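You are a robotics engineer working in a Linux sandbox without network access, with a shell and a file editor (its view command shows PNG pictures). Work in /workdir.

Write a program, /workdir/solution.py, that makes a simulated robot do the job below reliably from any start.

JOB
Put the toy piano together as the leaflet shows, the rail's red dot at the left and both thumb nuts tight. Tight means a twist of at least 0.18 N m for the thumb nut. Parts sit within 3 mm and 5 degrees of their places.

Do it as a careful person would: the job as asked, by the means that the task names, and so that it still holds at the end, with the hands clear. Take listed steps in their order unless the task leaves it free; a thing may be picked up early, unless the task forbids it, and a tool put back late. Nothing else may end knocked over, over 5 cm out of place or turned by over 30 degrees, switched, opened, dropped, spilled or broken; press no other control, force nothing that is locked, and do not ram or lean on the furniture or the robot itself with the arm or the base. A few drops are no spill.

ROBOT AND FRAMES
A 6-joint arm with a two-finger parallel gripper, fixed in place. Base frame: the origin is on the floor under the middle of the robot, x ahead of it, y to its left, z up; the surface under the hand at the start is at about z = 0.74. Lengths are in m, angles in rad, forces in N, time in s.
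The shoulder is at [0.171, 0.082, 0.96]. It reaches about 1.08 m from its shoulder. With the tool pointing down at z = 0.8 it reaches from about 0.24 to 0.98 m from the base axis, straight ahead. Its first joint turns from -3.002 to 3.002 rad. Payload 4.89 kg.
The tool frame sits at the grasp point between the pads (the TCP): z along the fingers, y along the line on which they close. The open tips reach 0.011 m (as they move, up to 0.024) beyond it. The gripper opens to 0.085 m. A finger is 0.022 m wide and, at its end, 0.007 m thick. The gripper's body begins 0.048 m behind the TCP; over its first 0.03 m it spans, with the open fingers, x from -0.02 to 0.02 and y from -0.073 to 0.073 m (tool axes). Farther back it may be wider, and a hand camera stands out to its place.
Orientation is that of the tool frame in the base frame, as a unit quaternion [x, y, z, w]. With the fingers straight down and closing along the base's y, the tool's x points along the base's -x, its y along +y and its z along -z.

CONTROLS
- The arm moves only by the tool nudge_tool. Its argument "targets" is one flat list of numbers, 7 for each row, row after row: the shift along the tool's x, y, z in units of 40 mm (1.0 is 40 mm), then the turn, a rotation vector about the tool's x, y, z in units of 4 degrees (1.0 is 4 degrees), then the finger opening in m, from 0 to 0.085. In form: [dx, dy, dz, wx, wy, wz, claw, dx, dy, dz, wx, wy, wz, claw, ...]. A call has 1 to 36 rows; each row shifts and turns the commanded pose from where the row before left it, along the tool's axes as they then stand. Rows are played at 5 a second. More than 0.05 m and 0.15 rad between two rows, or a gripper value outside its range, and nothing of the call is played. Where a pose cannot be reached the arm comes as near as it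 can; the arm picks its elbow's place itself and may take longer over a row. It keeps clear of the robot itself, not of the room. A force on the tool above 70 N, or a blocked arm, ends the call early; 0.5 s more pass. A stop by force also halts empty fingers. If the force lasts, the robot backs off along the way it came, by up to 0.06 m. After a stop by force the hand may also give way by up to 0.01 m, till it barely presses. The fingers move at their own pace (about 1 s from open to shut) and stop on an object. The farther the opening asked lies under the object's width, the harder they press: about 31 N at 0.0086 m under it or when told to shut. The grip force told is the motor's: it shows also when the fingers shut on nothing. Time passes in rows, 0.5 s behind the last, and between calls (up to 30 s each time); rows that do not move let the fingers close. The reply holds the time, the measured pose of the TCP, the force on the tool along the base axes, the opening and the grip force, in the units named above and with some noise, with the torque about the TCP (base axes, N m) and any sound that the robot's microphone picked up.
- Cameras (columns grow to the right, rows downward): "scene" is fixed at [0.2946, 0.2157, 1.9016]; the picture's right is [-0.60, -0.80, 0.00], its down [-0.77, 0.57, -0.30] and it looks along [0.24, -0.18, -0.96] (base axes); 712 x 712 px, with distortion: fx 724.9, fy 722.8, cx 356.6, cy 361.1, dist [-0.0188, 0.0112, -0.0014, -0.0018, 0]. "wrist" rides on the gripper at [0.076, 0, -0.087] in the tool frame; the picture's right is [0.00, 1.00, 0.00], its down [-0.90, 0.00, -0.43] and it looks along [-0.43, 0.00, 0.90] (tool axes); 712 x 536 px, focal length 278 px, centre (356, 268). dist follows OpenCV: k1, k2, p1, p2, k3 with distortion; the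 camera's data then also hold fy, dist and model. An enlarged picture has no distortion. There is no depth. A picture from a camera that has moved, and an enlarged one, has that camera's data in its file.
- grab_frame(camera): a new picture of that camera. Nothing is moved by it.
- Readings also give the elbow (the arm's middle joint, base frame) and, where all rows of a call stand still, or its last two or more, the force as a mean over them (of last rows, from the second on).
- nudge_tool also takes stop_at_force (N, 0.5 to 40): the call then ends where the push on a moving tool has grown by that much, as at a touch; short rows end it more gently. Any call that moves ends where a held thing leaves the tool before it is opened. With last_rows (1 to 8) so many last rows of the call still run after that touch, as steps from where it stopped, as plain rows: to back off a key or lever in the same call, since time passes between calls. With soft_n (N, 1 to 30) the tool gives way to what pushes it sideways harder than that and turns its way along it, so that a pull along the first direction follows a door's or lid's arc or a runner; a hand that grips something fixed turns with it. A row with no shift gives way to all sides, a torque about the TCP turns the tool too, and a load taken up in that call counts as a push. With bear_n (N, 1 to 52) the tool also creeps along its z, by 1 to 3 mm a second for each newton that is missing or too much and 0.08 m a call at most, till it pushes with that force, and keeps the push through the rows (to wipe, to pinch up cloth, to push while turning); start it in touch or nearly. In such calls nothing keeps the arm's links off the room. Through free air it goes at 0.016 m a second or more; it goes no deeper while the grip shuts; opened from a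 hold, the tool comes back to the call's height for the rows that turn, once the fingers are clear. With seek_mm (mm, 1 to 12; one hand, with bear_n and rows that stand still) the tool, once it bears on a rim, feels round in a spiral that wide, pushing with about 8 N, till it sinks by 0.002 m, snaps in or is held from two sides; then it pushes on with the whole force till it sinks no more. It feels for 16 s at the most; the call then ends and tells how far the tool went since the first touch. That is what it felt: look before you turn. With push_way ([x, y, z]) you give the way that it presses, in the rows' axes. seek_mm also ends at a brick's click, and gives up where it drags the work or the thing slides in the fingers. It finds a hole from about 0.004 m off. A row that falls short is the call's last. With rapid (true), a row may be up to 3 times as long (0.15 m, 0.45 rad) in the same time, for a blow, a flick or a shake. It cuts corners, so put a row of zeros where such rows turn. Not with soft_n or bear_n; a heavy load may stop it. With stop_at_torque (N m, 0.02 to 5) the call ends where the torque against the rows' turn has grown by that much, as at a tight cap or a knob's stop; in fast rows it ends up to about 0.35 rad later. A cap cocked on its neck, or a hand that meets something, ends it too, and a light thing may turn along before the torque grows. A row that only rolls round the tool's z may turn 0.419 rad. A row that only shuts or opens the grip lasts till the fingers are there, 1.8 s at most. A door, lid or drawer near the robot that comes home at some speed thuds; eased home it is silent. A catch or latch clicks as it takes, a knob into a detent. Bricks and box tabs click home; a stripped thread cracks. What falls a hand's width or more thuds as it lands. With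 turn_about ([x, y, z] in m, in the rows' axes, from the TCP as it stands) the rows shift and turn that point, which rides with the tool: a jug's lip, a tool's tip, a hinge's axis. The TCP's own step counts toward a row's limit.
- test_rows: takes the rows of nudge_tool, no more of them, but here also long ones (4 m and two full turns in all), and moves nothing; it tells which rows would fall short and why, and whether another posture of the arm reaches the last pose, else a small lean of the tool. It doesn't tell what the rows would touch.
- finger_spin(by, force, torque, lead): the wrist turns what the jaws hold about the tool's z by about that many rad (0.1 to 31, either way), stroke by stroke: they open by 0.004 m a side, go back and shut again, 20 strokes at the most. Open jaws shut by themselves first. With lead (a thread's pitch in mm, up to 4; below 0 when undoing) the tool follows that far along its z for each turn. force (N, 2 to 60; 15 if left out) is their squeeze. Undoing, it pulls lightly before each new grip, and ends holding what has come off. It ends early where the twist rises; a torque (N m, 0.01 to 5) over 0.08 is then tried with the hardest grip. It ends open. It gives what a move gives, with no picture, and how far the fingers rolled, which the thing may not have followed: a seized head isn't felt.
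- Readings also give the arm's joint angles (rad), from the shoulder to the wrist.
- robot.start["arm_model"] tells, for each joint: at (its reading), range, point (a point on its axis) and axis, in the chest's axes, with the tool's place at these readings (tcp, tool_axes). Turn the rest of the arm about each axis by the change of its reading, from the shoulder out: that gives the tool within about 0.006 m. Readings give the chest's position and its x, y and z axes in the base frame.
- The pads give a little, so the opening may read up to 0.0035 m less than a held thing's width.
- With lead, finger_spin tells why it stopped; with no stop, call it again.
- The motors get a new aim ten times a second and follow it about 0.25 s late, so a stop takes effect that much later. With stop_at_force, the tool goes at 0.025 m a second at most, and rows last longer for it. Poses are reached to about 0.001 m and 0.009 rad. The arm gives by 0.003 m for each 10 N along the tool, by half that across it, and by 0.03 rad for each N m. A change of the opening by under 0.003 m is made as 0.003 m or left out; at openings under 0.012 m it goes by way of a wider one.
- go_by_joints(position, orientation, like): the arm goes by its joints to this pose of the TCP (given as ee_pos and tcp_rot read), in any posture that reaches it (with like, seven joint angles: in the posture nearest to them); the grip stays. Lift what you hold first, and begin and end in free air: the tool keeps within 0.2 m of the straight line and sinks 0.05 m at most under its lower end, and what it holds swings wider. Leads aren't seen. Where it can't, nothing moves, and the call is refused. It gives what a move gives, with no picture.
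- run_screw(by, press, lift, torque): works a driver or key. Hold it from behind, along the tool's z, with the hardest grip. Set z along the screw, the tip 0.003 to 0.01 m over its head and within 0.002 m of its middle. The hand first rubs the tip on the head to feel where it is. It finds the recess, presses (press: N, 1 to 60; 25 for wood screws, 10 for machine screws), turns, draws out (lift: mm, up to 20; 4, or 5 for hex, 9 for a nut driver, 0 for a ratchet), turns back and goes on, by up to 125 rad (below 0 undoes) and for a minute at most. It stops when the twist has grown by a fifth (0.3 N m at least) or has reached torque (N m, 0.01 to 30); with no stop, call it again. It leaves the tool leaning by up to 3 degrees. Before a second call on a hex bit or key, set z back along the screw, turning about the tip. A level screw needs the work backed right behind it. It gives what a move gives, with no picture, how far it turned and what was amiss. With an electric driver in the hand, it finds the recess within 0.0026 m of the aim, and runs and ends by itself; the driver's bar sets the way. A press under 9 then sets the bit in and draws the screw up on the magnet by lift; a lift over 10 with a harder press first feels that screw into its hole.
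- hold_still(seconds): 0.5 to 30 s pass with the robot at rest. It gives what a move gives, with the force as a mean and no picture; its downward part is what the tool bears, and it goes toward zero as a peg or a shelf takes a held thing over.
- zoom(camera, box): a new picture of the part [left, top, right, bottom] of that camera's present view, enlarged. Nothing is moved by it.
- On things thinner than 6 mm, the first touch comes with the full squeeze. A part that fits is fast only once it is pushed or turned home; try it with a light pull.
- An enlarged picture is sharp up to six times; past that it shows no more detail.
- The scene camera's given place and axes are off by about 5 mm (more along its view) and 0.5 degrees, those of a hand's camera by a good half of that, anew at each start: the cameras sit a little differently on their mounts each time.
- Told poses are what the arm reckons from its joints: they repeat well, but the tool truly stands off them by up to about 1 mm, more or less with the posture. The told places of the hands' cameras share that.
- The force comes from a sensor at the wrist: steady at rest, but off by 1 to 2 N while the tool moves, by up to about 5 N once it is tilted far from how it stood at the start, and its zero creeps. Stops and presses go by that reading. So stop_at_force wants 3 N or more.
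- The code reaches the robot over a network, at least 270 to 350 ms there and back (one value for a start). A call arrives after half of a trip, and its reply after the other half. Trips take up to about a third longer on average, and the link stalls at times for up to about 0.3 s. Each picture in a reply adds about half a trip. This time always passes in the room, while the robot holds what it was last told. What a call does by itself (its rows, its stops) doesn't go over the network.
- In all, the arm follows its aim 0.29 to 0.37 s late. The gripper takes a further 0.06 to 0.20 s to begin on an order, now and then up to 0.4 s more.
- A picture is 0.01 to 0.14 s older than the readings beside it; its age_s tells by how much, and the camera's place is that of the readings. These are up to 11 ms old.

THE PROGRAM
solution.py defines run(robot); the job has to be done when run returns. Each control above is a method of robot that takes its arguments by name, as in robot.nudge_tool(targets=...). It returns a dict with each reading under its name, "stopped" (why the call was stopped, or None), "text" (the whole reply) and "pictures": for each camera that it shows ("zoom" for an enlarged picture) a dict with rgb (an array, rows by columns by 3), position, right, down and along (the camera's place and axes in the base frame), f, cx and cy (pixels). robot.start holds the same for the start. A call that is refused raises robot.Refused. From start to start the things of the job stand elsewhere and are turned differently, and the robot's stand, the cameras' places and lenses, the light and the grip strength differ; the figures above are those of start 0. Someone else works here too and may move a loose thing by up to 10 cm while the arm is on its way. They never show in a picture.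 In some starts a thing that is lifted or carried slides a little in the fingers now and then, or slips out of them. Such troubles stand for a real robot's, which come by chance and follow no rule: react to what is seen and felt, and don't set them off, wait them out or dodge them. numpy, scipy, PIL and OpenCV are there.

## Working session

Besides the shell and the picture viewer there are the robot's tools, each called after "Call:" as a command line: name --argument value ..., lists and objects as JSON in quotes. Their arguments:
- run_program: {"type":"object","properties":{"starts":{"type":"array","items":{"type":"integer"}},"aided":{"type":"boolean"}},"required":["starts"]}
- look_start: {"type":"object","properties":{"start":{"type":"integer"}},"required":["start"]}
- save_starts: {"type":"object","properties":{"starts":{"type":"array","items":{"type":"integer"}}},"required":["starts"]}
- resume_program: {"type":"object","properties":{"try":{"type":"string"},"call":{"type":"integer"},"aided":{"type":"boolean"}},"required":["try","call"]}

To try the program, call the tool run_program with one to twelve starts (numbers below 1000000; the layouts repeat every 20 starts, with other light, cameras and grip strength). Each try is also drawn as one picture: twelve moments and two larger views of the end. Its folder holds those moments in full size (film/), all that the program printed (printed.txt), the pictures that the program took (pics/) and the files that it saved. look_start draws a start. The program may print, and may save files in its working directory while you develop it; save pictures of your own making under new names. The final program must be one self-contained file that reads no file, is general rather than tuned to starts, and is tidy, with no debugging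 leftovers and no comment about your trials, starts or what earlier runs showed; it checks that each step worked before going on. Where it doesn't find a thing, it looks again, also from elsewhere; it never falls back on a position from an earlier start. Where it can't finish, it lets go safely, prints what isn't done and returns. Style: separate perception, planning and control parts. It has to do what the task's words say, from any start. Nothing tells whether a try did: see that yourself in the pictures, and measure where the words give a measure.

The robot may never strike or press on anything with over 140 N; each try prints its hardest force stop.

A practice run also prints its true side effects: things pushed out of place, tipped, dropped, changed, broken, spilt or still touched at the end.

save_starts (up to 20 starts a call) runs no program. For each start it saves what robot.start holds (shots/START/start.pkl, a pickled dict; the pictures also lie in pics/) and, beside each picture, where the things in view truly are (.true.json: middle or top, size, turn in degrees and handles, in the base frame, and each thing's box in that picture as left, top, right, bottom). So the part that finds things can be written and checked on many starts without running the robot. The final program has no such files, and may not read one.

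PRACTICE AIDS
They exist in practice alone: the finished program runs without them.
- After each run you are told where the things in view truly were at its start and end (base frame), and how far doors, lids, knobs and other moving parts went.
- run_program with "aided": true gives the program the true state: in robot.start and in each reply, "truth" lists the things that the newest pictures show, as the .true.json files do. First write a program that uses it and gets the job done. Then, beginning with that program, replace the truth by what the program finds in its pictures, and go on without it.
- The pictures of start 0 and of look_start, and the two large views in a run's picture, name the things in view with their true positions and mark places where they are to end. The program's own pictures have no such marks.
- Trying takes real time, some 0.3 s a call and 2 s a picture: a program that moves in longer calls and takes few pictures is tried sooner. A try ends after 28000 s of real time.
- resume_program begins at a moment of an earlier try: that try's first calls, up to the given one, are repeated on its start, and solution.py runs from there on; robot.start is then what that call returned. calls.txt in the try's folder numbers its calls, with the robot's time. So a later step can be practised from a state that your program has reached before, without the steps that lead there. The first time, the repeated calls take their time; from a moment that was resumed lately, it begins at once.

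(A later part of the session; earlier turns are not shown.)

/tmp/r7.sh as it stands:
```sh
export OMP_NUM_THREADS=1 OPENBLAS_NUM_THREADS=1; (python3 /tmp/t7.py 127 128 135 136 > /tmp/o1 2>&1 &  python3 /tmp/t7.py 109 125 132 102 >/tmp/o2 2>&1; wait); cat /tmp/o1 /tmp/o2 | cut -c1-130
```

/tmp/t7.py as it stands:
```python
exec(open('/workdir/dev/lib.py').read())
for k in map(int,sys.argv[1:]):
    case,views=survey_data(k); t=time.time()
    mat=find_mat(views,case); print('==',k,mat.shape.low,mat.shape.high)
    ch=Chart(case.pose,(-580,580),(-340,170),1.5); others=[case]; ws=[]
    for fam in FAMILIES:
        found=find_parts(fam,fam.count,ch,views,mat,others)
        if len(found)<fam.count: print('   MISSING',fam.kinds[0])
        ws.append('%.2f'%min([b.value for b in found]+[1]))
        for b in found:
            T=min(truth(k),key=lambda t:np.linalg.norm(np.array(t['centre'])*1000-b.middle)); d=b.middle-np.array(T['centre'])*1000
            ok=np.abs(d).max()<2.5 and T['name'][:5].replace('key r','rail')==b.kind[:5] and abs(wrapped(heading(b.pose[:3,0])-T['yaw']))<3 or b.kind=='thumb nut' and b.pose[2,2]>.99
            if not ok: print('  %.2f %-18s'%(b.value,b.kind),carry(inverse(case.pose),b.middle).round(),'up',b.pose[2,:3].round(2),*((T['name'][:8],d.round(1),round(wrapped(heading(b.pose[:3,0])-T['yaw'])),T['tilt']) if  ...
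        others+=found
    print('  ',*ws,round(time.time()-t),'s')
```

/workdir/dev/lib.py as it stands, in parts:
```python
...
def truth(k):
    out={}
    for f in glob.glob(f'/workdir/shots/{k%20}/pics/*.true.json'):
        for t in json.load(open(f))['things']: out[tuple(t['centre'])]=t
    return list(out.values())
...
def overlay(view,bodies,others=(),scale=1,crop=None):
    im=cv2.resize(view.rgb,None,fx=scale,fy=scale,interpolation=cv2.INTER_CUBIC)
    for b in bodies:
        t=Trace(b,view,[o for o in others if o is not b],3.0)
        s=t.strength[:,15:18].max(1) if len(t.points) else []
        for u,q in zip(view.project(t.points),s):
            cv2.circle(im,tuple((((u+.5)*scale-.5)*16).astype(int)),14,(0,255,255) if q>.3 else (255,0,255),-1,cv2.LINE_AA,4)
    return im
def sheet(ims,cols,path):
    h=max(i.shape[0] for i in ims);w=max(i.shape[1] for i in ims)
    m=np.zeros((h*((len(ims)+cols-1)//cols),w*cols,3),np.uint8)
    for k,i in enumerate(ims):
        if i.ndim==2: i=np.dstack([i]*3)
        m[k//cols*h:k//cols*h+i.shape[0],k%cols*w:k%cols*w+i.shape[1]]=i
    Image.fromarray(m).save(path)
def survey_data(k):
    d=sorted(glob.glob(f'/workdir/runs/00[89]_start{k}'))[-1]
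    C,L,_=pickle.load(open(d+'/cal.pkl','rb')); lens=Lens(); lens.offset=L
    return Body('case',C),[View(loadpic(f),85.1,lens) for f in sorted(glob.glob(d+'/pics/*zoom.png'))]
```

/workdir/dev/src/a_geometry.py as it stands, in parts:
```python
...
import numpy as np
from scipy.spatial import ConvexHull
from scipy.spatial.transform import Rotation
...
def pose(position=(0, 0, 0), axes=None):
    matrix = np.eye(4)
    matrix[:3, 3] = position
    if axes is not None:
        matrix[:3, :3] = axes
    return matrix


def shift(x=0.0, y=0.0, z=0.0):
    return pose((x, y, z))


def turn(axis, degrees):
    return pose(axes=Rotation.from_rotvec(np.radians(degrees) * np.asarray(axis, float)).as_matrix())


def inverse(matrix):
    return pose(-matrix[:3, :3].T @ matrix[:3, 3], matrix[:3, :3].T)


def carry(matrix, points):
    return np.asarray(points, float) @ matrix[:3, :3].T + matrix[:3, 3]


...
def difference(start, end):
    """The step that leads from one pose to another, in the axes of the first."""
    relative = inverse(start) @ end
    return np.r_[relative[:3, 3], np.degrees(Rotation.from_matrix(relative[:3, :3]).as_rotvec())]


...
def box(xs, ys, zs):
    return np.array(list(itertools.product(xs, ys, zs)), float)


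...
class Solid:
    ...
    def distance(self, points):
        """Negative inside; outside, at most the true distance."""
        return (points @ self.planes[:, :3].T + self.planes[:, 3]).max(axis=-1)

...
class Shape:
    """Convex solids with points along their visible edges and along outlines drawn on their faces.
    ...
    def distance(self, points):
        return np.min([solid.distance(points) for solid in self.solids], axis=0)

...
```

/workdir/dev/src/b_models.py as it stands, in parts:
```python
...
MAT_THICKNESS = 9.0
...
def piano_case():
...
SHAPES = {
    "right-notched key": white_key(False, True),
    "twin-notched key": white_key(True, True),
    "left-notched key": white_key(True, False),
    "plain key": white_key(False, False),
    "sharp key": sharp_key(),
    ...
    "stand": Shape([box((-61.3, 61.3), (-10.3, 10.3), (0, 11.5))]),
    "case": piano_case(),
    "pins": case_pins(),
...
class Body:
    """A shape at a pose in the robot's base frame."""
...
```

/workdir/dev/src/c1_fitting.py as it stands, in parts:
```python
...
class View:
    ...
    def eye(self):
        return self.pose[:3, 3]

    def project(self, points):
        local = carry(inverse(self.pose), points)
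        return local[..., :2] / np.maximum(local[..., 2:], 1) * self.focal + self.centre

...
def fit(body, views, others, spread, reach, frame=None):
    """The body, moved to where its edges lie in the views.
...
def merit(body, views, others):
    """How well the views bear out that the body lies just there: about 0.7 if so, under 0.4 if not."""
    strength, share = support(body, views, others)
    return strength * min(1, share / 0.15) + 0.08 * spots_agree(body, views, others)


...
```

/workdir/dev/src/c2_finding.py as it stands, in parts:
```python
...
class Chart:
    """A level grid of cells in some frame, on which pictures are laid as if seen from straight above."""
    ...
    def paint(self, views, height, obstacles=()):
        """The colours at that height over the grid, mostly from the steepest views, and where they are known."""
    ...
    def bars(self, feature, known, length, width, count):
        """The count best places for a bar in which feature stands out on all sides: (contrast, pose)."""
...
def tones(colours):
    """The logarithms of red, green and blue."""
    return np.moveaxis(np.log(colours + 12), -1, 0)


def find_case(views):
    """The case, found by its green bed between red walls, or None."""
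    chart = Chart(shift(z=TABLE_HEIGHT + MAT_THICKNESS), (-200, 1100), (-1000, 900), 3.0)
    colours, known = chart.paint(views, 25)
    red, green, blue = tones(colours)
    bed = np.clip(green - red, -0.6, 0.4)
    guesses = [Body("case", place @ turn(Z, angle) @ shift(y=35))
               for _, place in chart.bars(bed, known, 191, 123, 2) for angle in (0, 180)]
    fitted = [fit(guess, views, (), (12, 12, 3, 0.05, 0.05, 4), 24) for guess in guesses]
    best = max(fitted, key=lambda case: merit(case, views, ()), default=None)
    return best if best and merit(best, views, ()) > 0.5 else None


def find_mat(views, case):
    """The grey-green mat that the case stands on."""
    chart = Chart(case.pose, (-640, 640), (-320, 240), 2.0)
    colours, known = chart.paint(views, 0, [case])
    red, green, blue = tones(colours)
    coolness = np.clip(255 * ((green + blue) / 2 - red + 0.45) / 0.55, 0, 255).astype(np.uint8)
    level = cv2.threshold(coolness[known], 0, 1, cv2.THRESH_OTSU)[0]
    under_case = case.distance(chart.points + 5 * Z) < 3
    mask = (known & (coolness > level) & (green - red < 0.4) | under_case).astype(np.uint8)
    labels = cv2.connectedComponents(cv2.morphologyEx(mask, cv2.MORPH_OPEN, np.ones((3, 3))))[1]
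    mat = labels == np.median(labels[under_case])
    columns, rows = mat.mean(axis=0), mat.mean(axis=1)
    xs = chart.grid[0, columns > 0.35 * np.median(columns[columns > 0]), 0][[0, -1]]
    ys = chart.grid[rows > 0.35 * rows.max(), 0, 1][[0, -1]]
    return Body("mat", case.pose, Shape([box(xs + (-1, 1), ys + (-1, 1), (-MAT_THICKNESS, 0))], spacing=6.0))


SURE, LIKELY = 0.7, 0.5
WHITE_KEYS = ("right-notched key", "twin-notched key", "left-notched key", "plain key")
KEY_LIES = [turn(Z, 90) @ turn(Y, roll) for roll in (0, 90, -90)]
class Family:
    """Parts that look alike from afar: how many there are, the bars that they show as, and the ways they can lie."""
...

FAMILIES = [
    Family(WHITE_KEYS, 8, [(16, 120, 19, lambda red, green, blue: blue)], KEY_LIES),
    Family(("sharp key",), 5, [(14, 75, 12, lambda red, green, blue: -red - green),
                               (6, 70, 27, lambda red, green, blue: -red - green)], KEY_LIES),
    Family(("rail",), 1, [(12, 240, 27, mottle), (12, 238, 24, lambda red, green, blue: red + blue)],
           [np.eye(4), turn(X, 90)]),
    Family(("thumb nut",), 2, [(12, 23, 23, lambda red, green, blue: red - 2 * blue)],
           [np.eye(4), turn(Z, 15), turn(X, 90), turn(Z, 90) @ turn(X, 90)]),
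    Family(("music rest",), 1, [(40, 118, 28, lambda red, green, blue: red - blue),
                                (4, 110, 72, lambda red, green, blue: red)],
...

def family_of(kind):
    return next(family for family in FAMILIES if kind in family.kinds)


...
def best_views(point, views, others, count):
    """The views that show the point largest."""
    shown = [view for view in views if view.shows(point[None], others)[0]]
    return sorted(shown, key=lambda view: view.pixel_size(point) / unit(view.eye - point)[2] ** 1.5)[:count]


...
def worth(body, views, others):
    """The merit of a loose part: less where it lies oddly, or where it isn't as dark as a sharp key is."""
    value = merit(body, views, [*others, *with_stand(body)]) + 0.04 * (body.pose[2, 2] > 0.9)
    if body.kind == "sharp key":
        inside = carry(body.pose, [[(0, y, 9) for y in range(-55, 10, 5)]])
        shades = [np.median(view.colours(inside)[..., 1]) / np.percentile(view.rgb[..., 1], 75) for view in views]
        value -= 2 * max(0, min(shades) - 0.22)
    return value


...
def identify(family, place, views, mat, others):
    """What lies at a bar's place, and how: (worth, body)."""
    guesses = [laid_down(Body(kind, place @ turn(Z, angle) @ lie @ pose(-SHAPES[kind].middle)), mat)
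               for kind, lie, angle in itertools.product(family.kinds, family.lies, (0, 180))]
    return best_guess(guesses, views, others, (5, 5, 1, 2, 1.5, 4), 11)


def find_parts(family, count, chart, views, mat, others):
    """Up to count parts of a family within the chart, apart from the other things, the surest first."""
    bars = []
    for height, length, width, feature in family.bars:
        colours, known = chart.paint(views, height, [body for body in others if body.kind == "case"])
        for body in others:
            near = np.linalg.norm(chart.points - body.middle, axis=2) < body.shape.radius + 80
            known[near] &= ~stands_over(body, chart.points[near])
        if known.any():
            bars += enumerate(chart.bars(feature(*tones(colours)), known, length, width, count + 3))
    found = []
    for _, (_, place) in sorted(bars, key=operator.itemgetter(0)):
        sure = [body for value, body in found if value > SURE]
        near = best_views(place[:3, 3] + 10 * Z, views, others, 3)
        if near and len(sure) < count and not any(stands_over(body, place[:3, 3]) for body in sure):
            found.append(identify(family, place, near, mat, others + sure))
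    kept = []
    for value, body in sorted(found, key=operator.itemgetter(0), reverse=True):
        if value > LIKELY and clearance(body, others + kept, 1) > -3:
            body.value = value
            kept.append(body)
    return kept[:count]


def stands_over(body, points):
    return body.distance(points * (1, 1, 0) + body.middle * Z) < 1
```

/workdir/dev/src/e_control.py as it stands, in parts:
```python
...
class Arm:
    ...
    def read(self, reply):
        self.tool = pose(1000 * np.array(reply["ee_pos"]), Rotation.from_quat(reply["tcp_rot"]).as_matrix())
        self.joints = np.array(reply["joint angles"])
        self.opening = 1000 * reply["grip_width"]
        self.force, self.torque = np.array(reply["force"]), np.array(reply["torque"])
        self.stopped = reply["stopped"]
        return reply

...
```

View /tmp/v/a.png

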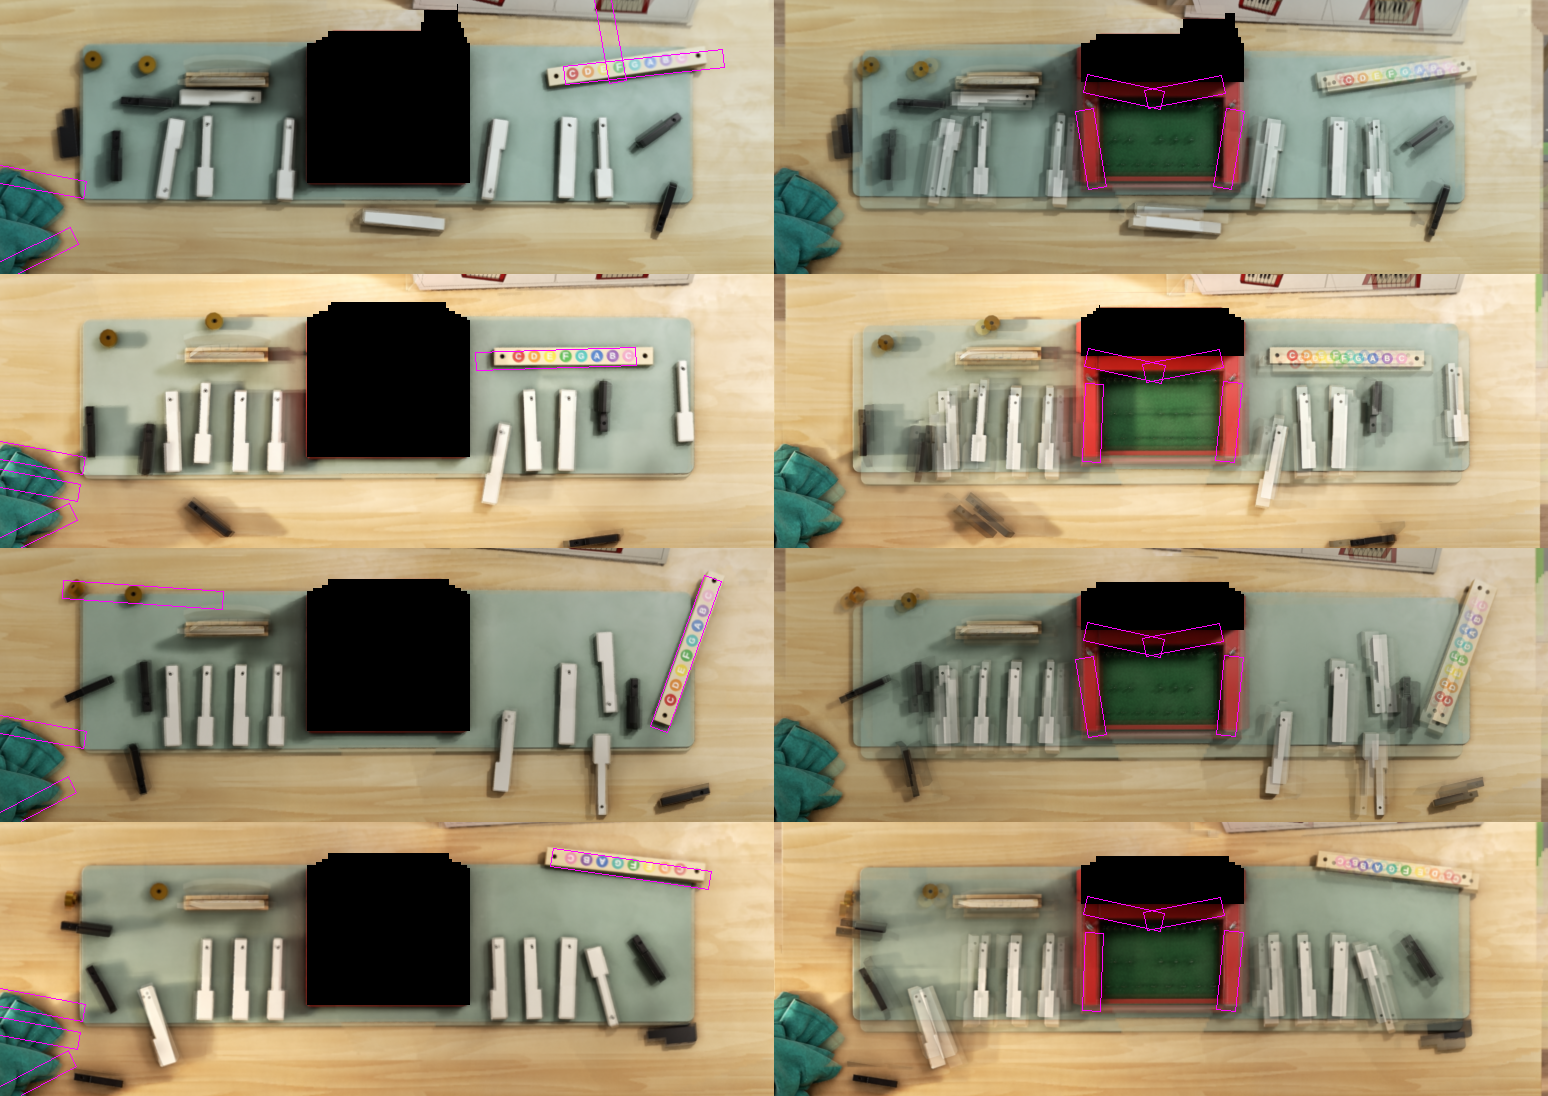

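```bash
cd /workdir; python3 - <<'E'
p='/workdir/dev/src/c2_finding.py'
s=open(p).read()
a=s.index('    red, green, blue = tones(colours)\n    coolness'); b=s.index('    return Body("mat"')
s=s[:a]+'''    red, green, _ = tones(colours)
    x, y = chart.grid[0, :, 0], chart.grid[:, 0, 1]
    under_case = stands_over(case, chart.points)
    beside_case = known & ~under_case & (np.abs(x) < 250) & (np.abs(y) < 100)[:, None]
    level = 0.6 * np.median((green - red)[beside_case]) + 0.4 * np.median((green - red)[known])
    greenish = known & (green - red > level) | under_case

    def run_through_middle(places, shares):
        runs = np.cumsum(shares < 0.2)
        return places[(shares >= 0.2) & (runs == runs[np.abs(places).argmin()])][[0, -1]]

    xs = run_through_middle(x, greenish[np.abs(y) < 100].mean(axis=0))
    ys = run_through_middle(y, greenish[:, (x > xs[0]) & (x < xs[1])].mean(axis=1) - 0.2)
'''+s[b:]
s=s.replace('''    return body.distance(points * (1, 1, 0) + body.middle * Z) < 1''','''    """Whether the points lie within the body's box, as seen from above."""
    local = carry(inverse(body.pose), points * (1, 1, 0) + body.middle * Z)
    return ((local > body.shape.low - 1) & (local < body.shape.high + 1)).all(axis=-1)''')
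s=s.replace("value -= 2 * max(0, min(shades) - 0.22)","value -= 0.6 * max(0, min(shades) - 0.2)")
s=s.replace('''           [np.eye(4), turn(X, 90)]),
    Family(("thumb''','''           [shift(x=x) @ turn(X, roll) for x in range(-36, 37, 12) for roll in (0, 90)]),
    Family(("thumb''')
s=s.replace("[np.eye(4), turn(Z, 15), turn(X, 90), turn(Z, 90) @ turn(X, 90)]","[np.eye(4), turn(Z, 15)] + [turn(Z, way) @ turn(X, tilt) for tilt in (30, 60, 90) for way in range(0, 180, 30)]")
s=s.replace("(40, 118, 28, lambda","(25, 120, 24, lambda")
open(p,'w').write(s)
E
bash /tmp/r7.sh; cat > /tmp/t9.py <<'E'
exec(open('/workdir/dev/lib.py').read())
ims=[]
for k,p in ((135,(-475,54,4)),(132,(-468,110,3)),(102,(-470,109,3))):
    case,views=survey_data(k); P=carry(case.pose,p)
    for v in best_views(P,views,[case],2):
        u=v.project(P).astype(int); ims.append(cv2.resize(v.rgb[max(0,u[1]-40):u[1]+40,max(0,u[0]-40):u[0]+40],(320,320),interpolation=cv2.INTER_CUBIC))
sheet(ims,6,'/tmp/v/a.png')
E
python3 /tmp/t9.py
```

```text
== 127 [-459. -133.   -9.] [459. 107.   0.]
  0.66 sharp key          [-405. -146.   -4.] up [-1.    0.01  0.04] sharp pi [ 0.9 -0.7  0.2] -152 90
   MISSING music rest
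   0.90 0.66 0.97 0.82 1.00 30 s
== 128 [-461. -133.   -9.] [459. 107.   0.]
  0.75 left-notched key   [  25. -160.    1.] up [ 1.   -0.08 -0.02] right-no [ 0.7 -0.4  0.1] -169 90
   MISSING sharp key
  0.68 sharp key          [-481.  -29.   -3.] up [ 1.   -0.   -0.01] sharp pi [0.7 0.7 1.1] -32 90
   MISSING music rest
   0.75 0.68 0.77 0.79 1.00 34 s
== 135 [-123. -131.   -9.] [461. 105.   0.]
   MISSING right-notched key
  0.90 right-notched key  [219. -65.  11.] up [-0.  0.  1.] right-no [ 1.8 -0.1  3.8] 0 0
  0.69 plain key          [298. 108.   7.] up [-0.17 -0.01  0.99]
  0.61 sharp key          [ 427. -151.   -3.] up [1.   0.01 0.03] sharp pi [ 1.8 -1.   2.1] 91 90
  0.56 sharp key          [-450.   13.    4.] up [0.   0.05 1.  ] sharp pi [ 2.6 -2.2 -8.5] 0 0
   MISSING rail
  0.61 thumb nut          [-475.   54.    4.] up [ 0.01 -1.    0.04]
   MISSING music rest
   0.69 0.56 1.00 0.56 1.00 39 s
== 136 [-461. -133.   -9.] [459. 107.   0.]
  0.63 left-notched key   [ -17. -158.    2.] up [ 1.   -0.07 -0.02] right-no [ 0.3 -0.5  1.3] -166 90
   MISSING music rest
   0.63 0.59 0.95 0.81 1.00 32 s
== 109 [-123. -131.   -9.] [461. 109.   0.]
   MISSING right-notched key
  0.66 right-notched key  [-222.  -66.    5.] up [-1.    0.   -0.02] right-no [ 1.5  1.9 -3.1] 164 0
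  0.65 plain key          [324.  45.   7.] up [ 0. -0.  1.]
  0.55 sharp key          [-445.  -67.    4.] up [ 0.01 -0.05 -1.  ] sharp pi [-1.5 -0.7 -9.8] -179 0
  0.52 sharp key          [-445.  -66.    4.] up [-0.02 -0.04 -1.  ] sharp pi [-1.7 -1.1 -9.9] -179 0
   MISSING rail
   MISSING thumb nut
  0.53 thumb nut          [168. 172.   2.] up [-0.04  0.85  0.52]
   MISSING music rest
   0.65 0.52 1.00 0.53 1.00 38 s
== 125 [-459. -133.   -9.] [459. 107.   0.]
   MISSING music rest
   0.94 0.77 0.93 0.67 1.00 29 s
== 132 [-459. -133.   -9.] [467. 107.   0.]
  0.68 thumb nut          [-468.  111.    2.] up [ 0.25 -0.56  0.79]
   MISSING music rest
   0.85 0.71 0.91 0.68 1.00 29 s
== 102 [-459. -131.   -9.] [459. 107.   0.]
  0.74 thumb nut          [-468.  110.    2.] up [0.   0.43 0.91]
   MISSING music rest
   0.87 0.77 0.93 0.74 1.00 28 s
```

View /tmp/v/a.png

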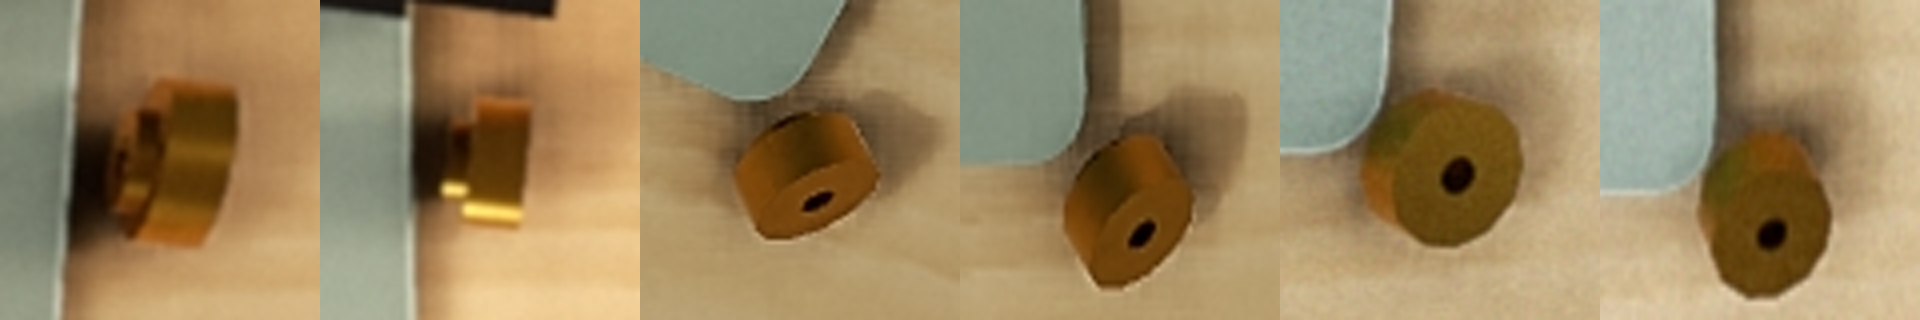

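```bash
cd /workdir; python3 - <<'E'
p='/workdir/dev/src/c2_finding.py'
s=open(p).read()
s=s.replace('''    red, green, _ = tones(colours)
''','''    red, green, blue = tones(colours)
    coolness = (green + blue) / 2 - red
''')
s=s.replace('''    level = 0.6 * np.median((green - red)[beside_case]) + 0.4 * np.median((green - red)[known])
    greenish = known & (green - red > level) | under_case
''','''    level = 0.62 * np.median(coolness[beside_case]) + 0.38 * np.percentile(coolness[known], 30)
    greenish = known & (coolness > level) | under_case
''')
s=s.replace('''        runs = np.cumsum(shares < 0.2)
        return places[(shares >= 0.2) & (runs == runs[np.abs(places).argmin()])][[0, -1]]
''','''        inside = ndimage.grey_closing(shares, 9) > 0.4
        runs = np.cumsum(~inside)
        return places[inside & (runs == runs[np.abs(places).argmin()])][[0, -1]]
''').replace('.mean(axis=1) - 0.2)','.mean(axis=1))')
open(p,'w').write(s)
E
sed -i 's/^from scipy.spatial import ConvexHull/from scipy import ndimage\nfrom scipy.spatial import ConvexHull/' dev/src/a_geometry.py
cat > /tmp/t8.py <<'E'
exec(open('/workdir/dev/lib.py').read())
for k in (127,128,135,136,109,125,132,102):
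    case,views=survey_data(k); mat=find_mat(views,case); print(k,mat.shape.low,mat.shape.high,end=' ')
    ch=Chart(case.pose,(-580,580),(-240,170),1.5); fam=FAMILIES[4]
    h,l,w,f=fam.bars[0]; c,known=ch.paint(views,h,[case]); known&=~stands_over(case,ch.points)
    for v,p in ch.bars(f(*tones(c)),known,l,w,4):
        q=carry(inverse(case.pose),p[:3,3])
        if abs(q[0]+240)<30:
            val,b=identify(fam,p,best_views(p[:3,3]+10*Z,views,[case],3),mat,[case]); print('%.2f'%v,q[:2],'%.2f'%val,difference(case.pose,b.pose),end='')
        else: print('(%.2f)'%v,end=' ')
    print()
E
python3 /tmp/t8.py
```

```text
127 [-459. -133.   -9.] [461. 107.   0.] (0.24) (0.23) (0.23) (0.22) 
128 [-461. -133.   -9.] [459. 107.   0.] (0.25) (0.23) (0.22) (0.22) 
135 [-461. -131.   -9.] [461. 107.   0.] (0.24) (0.22) (0.22) (0.20) 
136 [-461. -133.   -9.] [461. 107.   0.] (0.32) (0.24) (0.23) (0.23) 
109 [-123. -131.   -9.] [461. 109.   0.] (0.25) (0.24) (0.24) (0.21) 
125 [-459. -133.   -9.] [459. 107.   0.] (0.28) (0.25) (0.22) (0.21) 
132 [-459. -133.   -9.] [459. 107.   0.] (0.28) (0.22) (0.21) (0.21) 
102 [-459. -131.   -9.] [459. 107.   0.] (0.29) (0.22) (0.22) (0.22) 
```

```bash
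cd /workdir; sed -i 's/grey_closing(shares, 9)/grey_closing(shares, 41)/; s/(25, 120, 24, lambda red, green, blue: red - blue)/(25, 120, 24, lambda red, green, blue: np.clip(red - blue, -0.1, 0.3))/' dev/src/c2_finding.py; python3 /tmp/t8.py
```

```text
127 [-459. -133.   -9.] [461. 107.   0.] (0.12) (0.11) (0.10) (0.08) 
128 [-461. -133.   -9.] [459. 107.   0.] (0.18) 0.13 [-241.   48.] 0.85 [-240.31   50.04    0.92   -0.33    0.07   -0.18](0.13) (0.10) 
135 [-461. -131.   -9.] [461. 107.   0.] (0.07) (0.07) (0.07) (0.07) 
136 [-461. -133.   -9.] [461. 107.   0.] (0.17) 0.12 [-241.   48.] 0.91 [-239.72   50.15    0.82   -0.06   -0.27   -0.29](0.12) (0.11) 
109 [-459. -131.   -9.] [461. 165.   0.] (0.13) (0.09) (0.08) (0.07) 
125 [-459. -133.   -9.] [459. 107.   0.] (0.16) 0.09 [-239.5   48. ] 0.96 [-239.97   48.93   -0.11   -0.15    0.02   -0.03](0.08) (0.08) 
132 [-459. -133.   -9.] [459. 107.   0.] (0.11) 0.10 [-239.5   46.5] 0.85 [-239.88   48.53   -0.23   -0.2     0.15    0.21](0.09) (0.09) 
102 [-459. -131.   -9.] [459. 107.   0.] (0.18) (0.10) (0.10) 0.09 [-239.5   46.5] 0.83 [-239.68   49.84    1.36    0.22   -0.15   -0.04]
```

```bash
cd /workdir; python3 - <<'E'
p='/workdir/dev/src/c2_finding.py'
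s=open(p).read()
a=s.index('def find_mat'); b=s.index('SURE, LIKELY')
s=s[:a]+'''def find_mat(views, case):
    """The grey-green mat that the case stands on."""
    chart = Chart(case.pose, (-640, 640), (-320, 280), 4.0)
    colours, known = chart.paint(views, 0, [case])
    red, green, blue = tones(colours)
    size = SHAPES["mat"].high - SHAPES["mat"].low
    _, place = chart.bars(np.clip((green + blue) / 2 - red, -0.3, 0.05), known, size[0], size[1], 1)[0]
    return fit(Body("mat", place), views, [case], (10, 10, 0.3, 0.02, 0.02, 1.5), 24)


'''+s[b:]
open(p,'w').write(s)
p='/workdir/dev/src/b_models.py'
s=open(p).read()
s=s.replace('''    "case": piano_case(),''','''    "mat": Shape([box((-460, 460), (-120, 120), (-MAT_THICKNESS, 0))], spacing=8.0),
    "case": piano_case(),''')
open(p,'w').write(s)
E
sed -i '/^from scipy import ndimage/d' dev/src/a_geometry.py
cat > /tmp/t8.py <<'E'
exec(open('/workdir/dev/lib.py').read())
for k in (127,128,135,136,109,125,132,102):
    case,views=survey_data(k); mat=find_mat(views,case); print(k,difference(case.pose,mat.pose).round(1),end=' ')
    ch=Chart(case.pose,(-580,580),(-340,170),1.5)
    ex=[np.array(t['centre'])*1000 for t in truth(k) if 'key' in t['name'] and 'sharp' not in t['name']]
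    for h,l,w,f in ((20,120,20,lambda r,g,b:r),(73,90,6,lambda r,g,b:r),(20,120,20,lambda r,g,b:np.clip(r-g,-.1,.15)),(73,90,6,lambda r,g,b:2*r-g),(20,120,20,lambda r,g,b:r+np.clip(r-b,-.1,.3))):
        c,known=ch.paint(views,h,[case]); known&=~stands_over(case,ch.points); out=[]
        for v,p in ch.bars(f(*tones(c)),known,l,w,16):
            if min(np.linalg.norm((e-p[:3,3])[:2]) for e in ex)<22: continue
            q=carry(inverse(case.pose),p[:3,3]); out.append((v,abs(q[0]+240)<12 and abs(q[1]-49)<8))
        print('| %.2f %.2f'%(max([v for v,o in out if o]+[0]),max([v for v,o in out if not o]+[0])),end=' ')
    print()
E
python3 /tmp/t8.py
```

```text
127 [-638.6 -191.    -0.     0.    -0.   157.6] | 0.00 0.42 | 0.00 0.38 | 0.08 0.09 | 0.00 0.49 | 0.00 0.54 
128 [446.7 -13.5  -0.2  -0.   -0.   -0.2] | 0.35 0.36 | 0.00 0.60 | 0.08 0.10 | 0.45 0.65 | 0.50 0.56 
135 [-446.6 -102.4   -0.     0.     0.    25.2] | 0.31 0.32 | 0.36 0.44 | 0.05 0.06 | 0.00 0.50 | 0.40 0.37 
136 [463.2 -13.3  -0.2  -0.   -0.   -0.2] | 0.37 0.48 | 0.44 0.46 | 0.11 0.13 | 0.00 0.57 | 0.52 0.69 
109 [-638.9 -188.6   -0.    -0.    -0.   159. ] | 0.00 0.42 | 0.00 0.35 | 0.00 0.10 | 0.00 0.39 | 0.00 0.57 
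125 [-424.1  -73.    -0.    -0.     0.    26.2] | 0.38 0.40 | 0.00 0.50 | 0.10 0.12 | 0.00 0.50 | 0.51 0.59 
132 [-536.3 -129.    -0.     0.     0.    26.5] | 0.30 0.35 | 0.40 0.40 | 0.10 0.10 | 0.00 0.54 | 0.42 0.44 
102 [-468.8  -99.2   -0.    -0.     0.    26.4] | 0.30 0.44 | 0.32 0.42 | 0.09 0.13 | 0.00 0.48 | 0.38 0.66 
```

```bash
cd /workdir; python3 - <<'E'
p='/workdir/dev/src/c2_finding.py'
s=open(p).read()
a=s.index('    size = SHAPES["mat"]'); b=s.index('SURE, LIKELY')
s=s[:a]+'''    coolness = np.where(known, np.clip((green + blue) / 2 - red, -0.3, 0), -0.3 * ~stands_over(case, chart.points))
    size = (SHAPES["mat"].high - SHAPES["mat"].low)[:2] / chart.cell
    middle = chart.points.reshape(-1, 3)[cv2.blur(coolness, tuple(size.astype(int))).argmax()]
    return fit(Body("mat", pose(middle, case.pose[:3, :3])), views, [case], (10, 10, 0.3, 0.02, 0.02, 2), 24)


'''+s[b:]
open(p,'w').write(s)
s=open('/tmp/t8.py').read()
a=s.index('((20,120,20'); b=s.index(':\n        c,known')
s=s[:a]+'((12,124,24,mottle),(25,124,26,mottle),(12,124,24,lambda r,g,b:np.minimum(.1,np.hypot(*np.gradient(r)))),(12,124,22,lambda r,g,b:np.clip(r-g,-.05,.08)))'+s[b:]
s=s.replace("known&=~stands_over(case,ch.points);","known&=~stands_over(case,ch.points)&(mat.distance(ch.points-3*Z)<60);")
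open('/tmp/t8.py','w').write(s)
E
python3 /tmp/t8.py
```

```text
127 [  0.2 -11.9  -0.4  -0.   -0.   -0. ] | 0.26 0.29 | 0.27 0.26 | 0.00 0.04 | 0.07 0.08 
128 [ -0.2 -11.9  -0.2  -0.   -0.   -0.2] | 0.00 0.27 | 0.17 0.29 | 0.00 0.05 | 0.08 0.07 
135 [ -0.4 -11.9  -0.1  -0.   -0.    0.2] | 0.15 0.27 | 0.00 0.21 | 0.00 0.04 | 0.04 0.04 
136 [ -0.  -11.9  -0.3  -0.   -0.   -0.1] | 0.00 0.36 | 0.00 0.28 | 0.00 0.04 | 0.12 0.10 
109 [ -0.1 -11.9  -0.4  -0.   -0.    0.2] | 0.19 0.36 | 0.20 0.28 | 0.00 0.04 | 0.03 0.08 
125 [  0.3 -12.   -0.5  -0.   -0.    0.1] | 0.00 0.34 | 0.00 0.28 | 0.00 0.04 | 0.11 0.10 
132 [ -4.9 -12.   -0.3  -0.   -0.    0.2] | 0.15 0.34 | 0.00 0.31 | 0.00 0.05 | 0.10 0.09 
102 [ -0.1 -11.7  -0.4  -0.   -0.   -0. ] | 0.20 0.35 | 0.24 0.28 | 0.00 0.04 | 0.11 0.10 
```

```bash
cd /workdir; cat > /tmp/t9.py <<'E'
exec(open('/workdir/dev/lib.py').read())
ims=[]
for h in (12,73):
  for k in (127,135,109,102):
    case,views=survey_data(k)
    ch=Chart(case.pose,(-360,-120),(-30,120),.6); ims.append(ch.paint(views,h,[case])[0][::-1].astype(np.uint8))
sheet(ims,4,'/tmp/v/a.png')
E
python3 /tmp/t9.py
```

```text
(no output)
```

View /tmp/v/a.png

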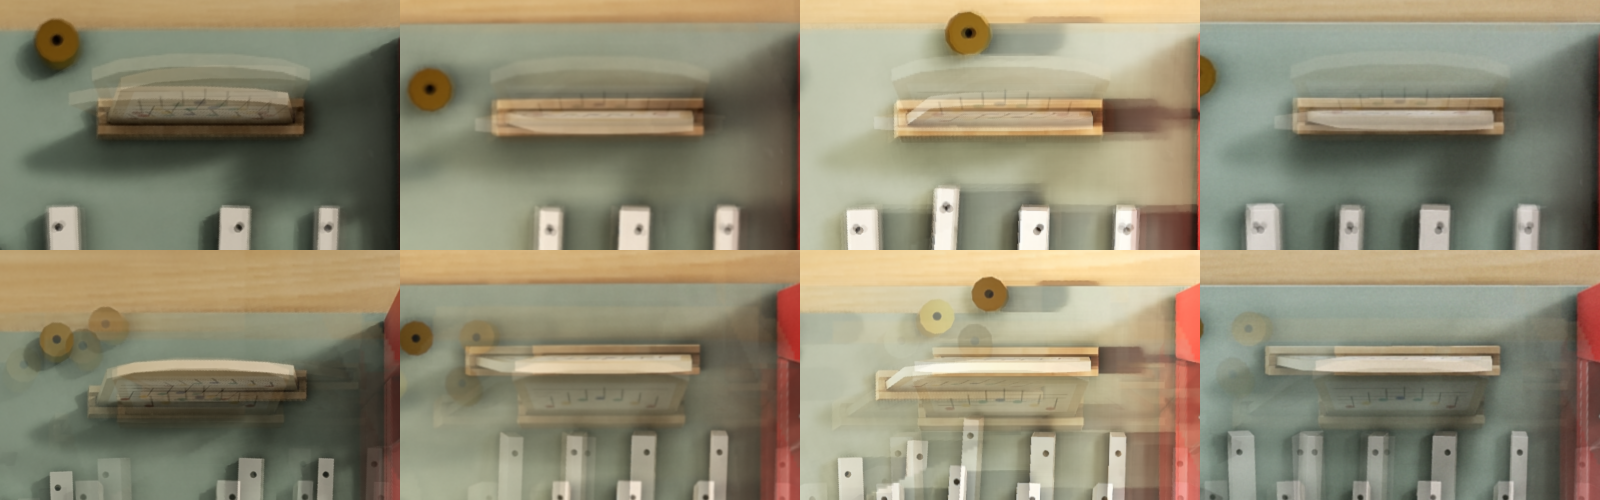

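```bash
cd /workdir; python3 - <<'E'
p='/workdir/dev/src/c2_finding.py'
s=open(p).read()
a=s.index('FAMILIES = ['); b=s.index('def family_of')
s=s[:a]+'''def warmth(red, green, blue):
    return np.clip(red - green, -0.05, 0.08) + np.clip(red - blue, -0.1, 0.3) / 3


FAMILIES = [
    Family(("rail",), 1, [(12, 240, 27, mottle), (12, 238, 24, lambda red, green, blue: red + blue)],
           [shift(x=x) @ turn(X, roll) for x in range(-36, 37, 12) for roll in (0, 90)]),
    Family(WHITE_KEYS, 8, [(16, 120, 19, lambda red, green, blue: blue)], KEY_LIES),
    Family(("sharp key",), 5, [(14, 75, 12, lambda red, green, blue: -red - green),
                               (6, 70, 27, lambda red, green, blue: -red - green)], KEY_LIES),
    Family(("thumb nut",), 2, [(12, 23, 23, lambda red, green, blue: red - 2 * blue)],
           [np.eye(4), turn(Z, 15)] + [turn(Z, way) @ turn(X, tilt) for tilt in (30, 60, 90) for way in range(0, 180, 30)]),
    Family(("music rest",), 1, [(12, 122, 21, warmth), (40, 118, 36, warmth), (73, 90, 6, lambda red, green, blue: red),
                                (4, 110, 72, lambda red, green, blue: red)], [np.eye(4), turn(X, 90)]),
]


'''+s[b:]
s=s.replace('count + 3))','count + 7))')
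open(p,'w').write(s)
E
sed -i "s/mat.shape.low,mat.shape.high)/end='')/" /tmp/t7.py; bash /tmp/r7.sh
```

```text
== 127  0.65 sharp key          [-405. -146.   -4.] up [-1.    0.02  0.07] sharp pi [ 0.9 -0.7  0.2] -155 90
   0.97 0.90 0.65 0.82 0.89 44 s
== 128  0.75 left-notched key   [  25. -160.    1.] up [ 1.   -0.08 -0.02] right-no [ 0.8 -0.4  0.1] -169 90
   MISSING sharp key
  0.68 sharp key          [-481.  -29.   -3.] up [1.   0.01 0.  ] sharp pi [0.7 0.7 1. ] 84 90
   0.77 0.75 0.68 0.79 0.85 47 s
== 135  0.85 rail               [357. 106.   8.] up [-0.   -0.02  1.  ] key rail [ 1.6 -0.8  2.6] 0 0
  0.90 right-notched key  [219. -65.  11.] up [0.01 0.01 1.  ] right-no [ 1.8 -0.2  3.9] 0 0
  0.84 twin-notched key   [-272.  -66.    9.] up [-0.04  0.    1.  ] twin-not [2.3 0.8 2.8] 0 0
  0.61 thumb nut          [-475.   55.    4.] up [0.02 1.   0.03]
   0.85 0.84 0.64 0.61 0.85 49 s
== 136  0.63 left-notched key   [ -17. -158.    2.] up [ 1.   -0.07 -0.02] right-no [ 0.3 -0.5  1.3] -166 90
   0.95 0.63 0.64 0.82 0.91 49 s
== 109   0.94 0.82 0.77 0.76 0.86 44 s
== 125   0.93 0.95 0.77 0.68 0.96 42 s
== 132  0.55 thumb nut          [-469.  111.    4.] up [ 0.2  -0.49  0.85]
   0.91 0.85 0.69 0.55 0.85 47 s
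== 102  0.73 thumb nut          [-468.  110.    2.] up [0.02 0.43 0.9 ]
   0.93 0.88 0.76 0.73 0.83 38 s
```

```bash
cd /workdir; cat > /tmp/t9.py <<'E'
exec(open('/workdir/dev/lib.py').read())
case,views=survey_data(128); mat=find_mat(views,case); fam=FAMILIES[2]
ch=Chart(case.pose,(300,520),(-100,60),1.5)
h,l,w,f=fam.bars[0]; c,known=ch.paint(views,h,[case]); v,p=ch.bars(f(*tones(c)),known,l,w,2)[0]; print(v,difference(case.pose,p))
near=best_views(p[:3,3]+10*Z,views,[case],3); val,b=identify(fam,p,near,mat,[case]); print(val,merit(b,near,[case]),difference(case.pose,b.pose))
ims=[]
for v in near:
    u=(v.project(b.middle)*3).astype(int); ims.append(overlay(v,[b],scale=3)[max(0,u[1]-200):u[1]+200,max(0,u[0]-250):u[0]+250])
sheet(ims,3,'/tmp/v/a.png')
ch=Chart(case.pose,(-580,580),(-340,170),1.5);c,known=ch.paint(views,h,[case])
print([('%.2f'%v,*carry(inverse(case.pose),p[:3,3])[:2].round().tolist()) for v,p in ch.bars(f(*tones(c)),known,l,w,14)])
E
python3 /tmp/t9.py
```

```text
1.1383572 [312. -46.   0.   0.   0.  96.]
0.28121852626876226 0.3401917 [ 316.58  -71.06    0.92   -1.07   -0.48 -178.73]
[('2.10', 417.0, -141.0), ('1.57', -407.0, -64.0), ('1.37', -578.0, -261.0), ('1.32', -367.0, 14.0), ('1.21', -130.0, -48.0), ('1.19', 255.0, -48.0), ('1.15', 312.0, -46.0), ('1.12', -128.0, -90.0), ('1.12', -259.0, 38.0), ('1.08', -103.0, -110.0), ('1.00', -472.0, -29.0), ('1.00', -283.0, -44.0), ('0.99', 72.0, -111.0), ('0.98', 425.0, 62.0)]
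```

View /tmp/v/a.png

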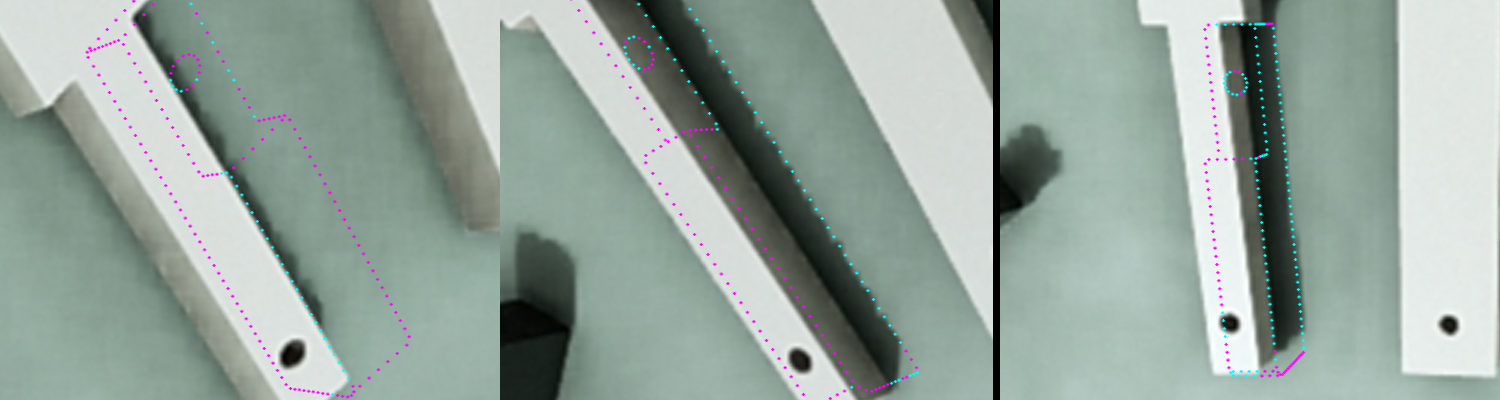

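```bash
cd /workdir; python3 - <<'E'
p='/workdir/dev/src/c2_finding.py'
s=open(p).read()
a=s.index('    Family(("sharp key",)'); b=s.index('    Family(("thumb nut",)')
s=s[:a]+'''    Family(("sharp key",), 5, [(14, 75, 13, darkness), (12, 76, 21, darkness), (6, 72, 28, darkness)], KEY_LIES),
'''+s[b:]
s=s.replace('''def warmth(''','''def darkness(red, green, blue):
    return np.clip(np.median(green) - green, 0, 1.2)


def warmth(''')
open(p,'w').write(s)
E
bash /tmp/r7.sh
```

```text
== 127  0.62 sharp key          [-405. -146.    0.] up [-0.99 -0.13  0.04] sharp pi [ 0.7 -0.2  4.4] 120 90
   0.97 0.90 0.62 0.82 0.89 49 s
== 128  0.75 left-notched key   [  25. -160.    1.] up [ 1.   -0.08 -0.02] right-no [ 0.8 -0.4  0.1] -169 90
  0.68 sharp key          [-481.  -29.   -3.] up [1.   0.01 0.01] sharp pi [0.7 0.6 1.4] 109 90
   0.77 0.75 0.68 0.79 0.85 52 s
== 135  0.85 rail               [357. 106.   8.] up [-0.   -0.02  1.  ] key rail [ 1.6 -0.8  2.6] 0 0
  0.90 right-notched key  [219. -65.  11.] up [0.01 0.01 1.  ] right-no [ 1.8 -0.2  3.9] 0 0
  0.84 twin-notched key   [-272.  -66.    9.] up [-0.04  0.    1.  ] twin-not [2.3 0.8 2.8] 0 0
  0.61 thumb nut          [-475.   55.    4.] up [0.02 1.   0.03]
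   0.85 0.84 0.64 0.61 0.85 54 s
== 136  0.63 left-notched key   [ -17. -158.    2.] up [ 1.   -0.07 -0.02] right-no [ 0.3 -0.5  1.3] -166 90
   0.95 0.63 0.61 0.82 0.91 53 s
== 109   0.94 0.82 0.77 0.76 0.86 45 s
== 125  0.77 sharp key          [ 348. -232.    3.] up [-0.   -0.01  1.  ] sharp pi [-0.2 -0.2 -2.7] 0 0
   0.93 0.95 0.77 0.68 0.96 44 s
== 132  0.55 thumb nut          [-469.  111.    4.] up [ 0.2  -0.49  0.85]
   0.91 0.85 0.69 0.55 0.85 51 s
== 102  0.73 thumb nut          [-468.  110.    2.] up [0.02 0.43 0.9 ]
   0.93 0.88 0.77 0.73 0.83 39 s
```

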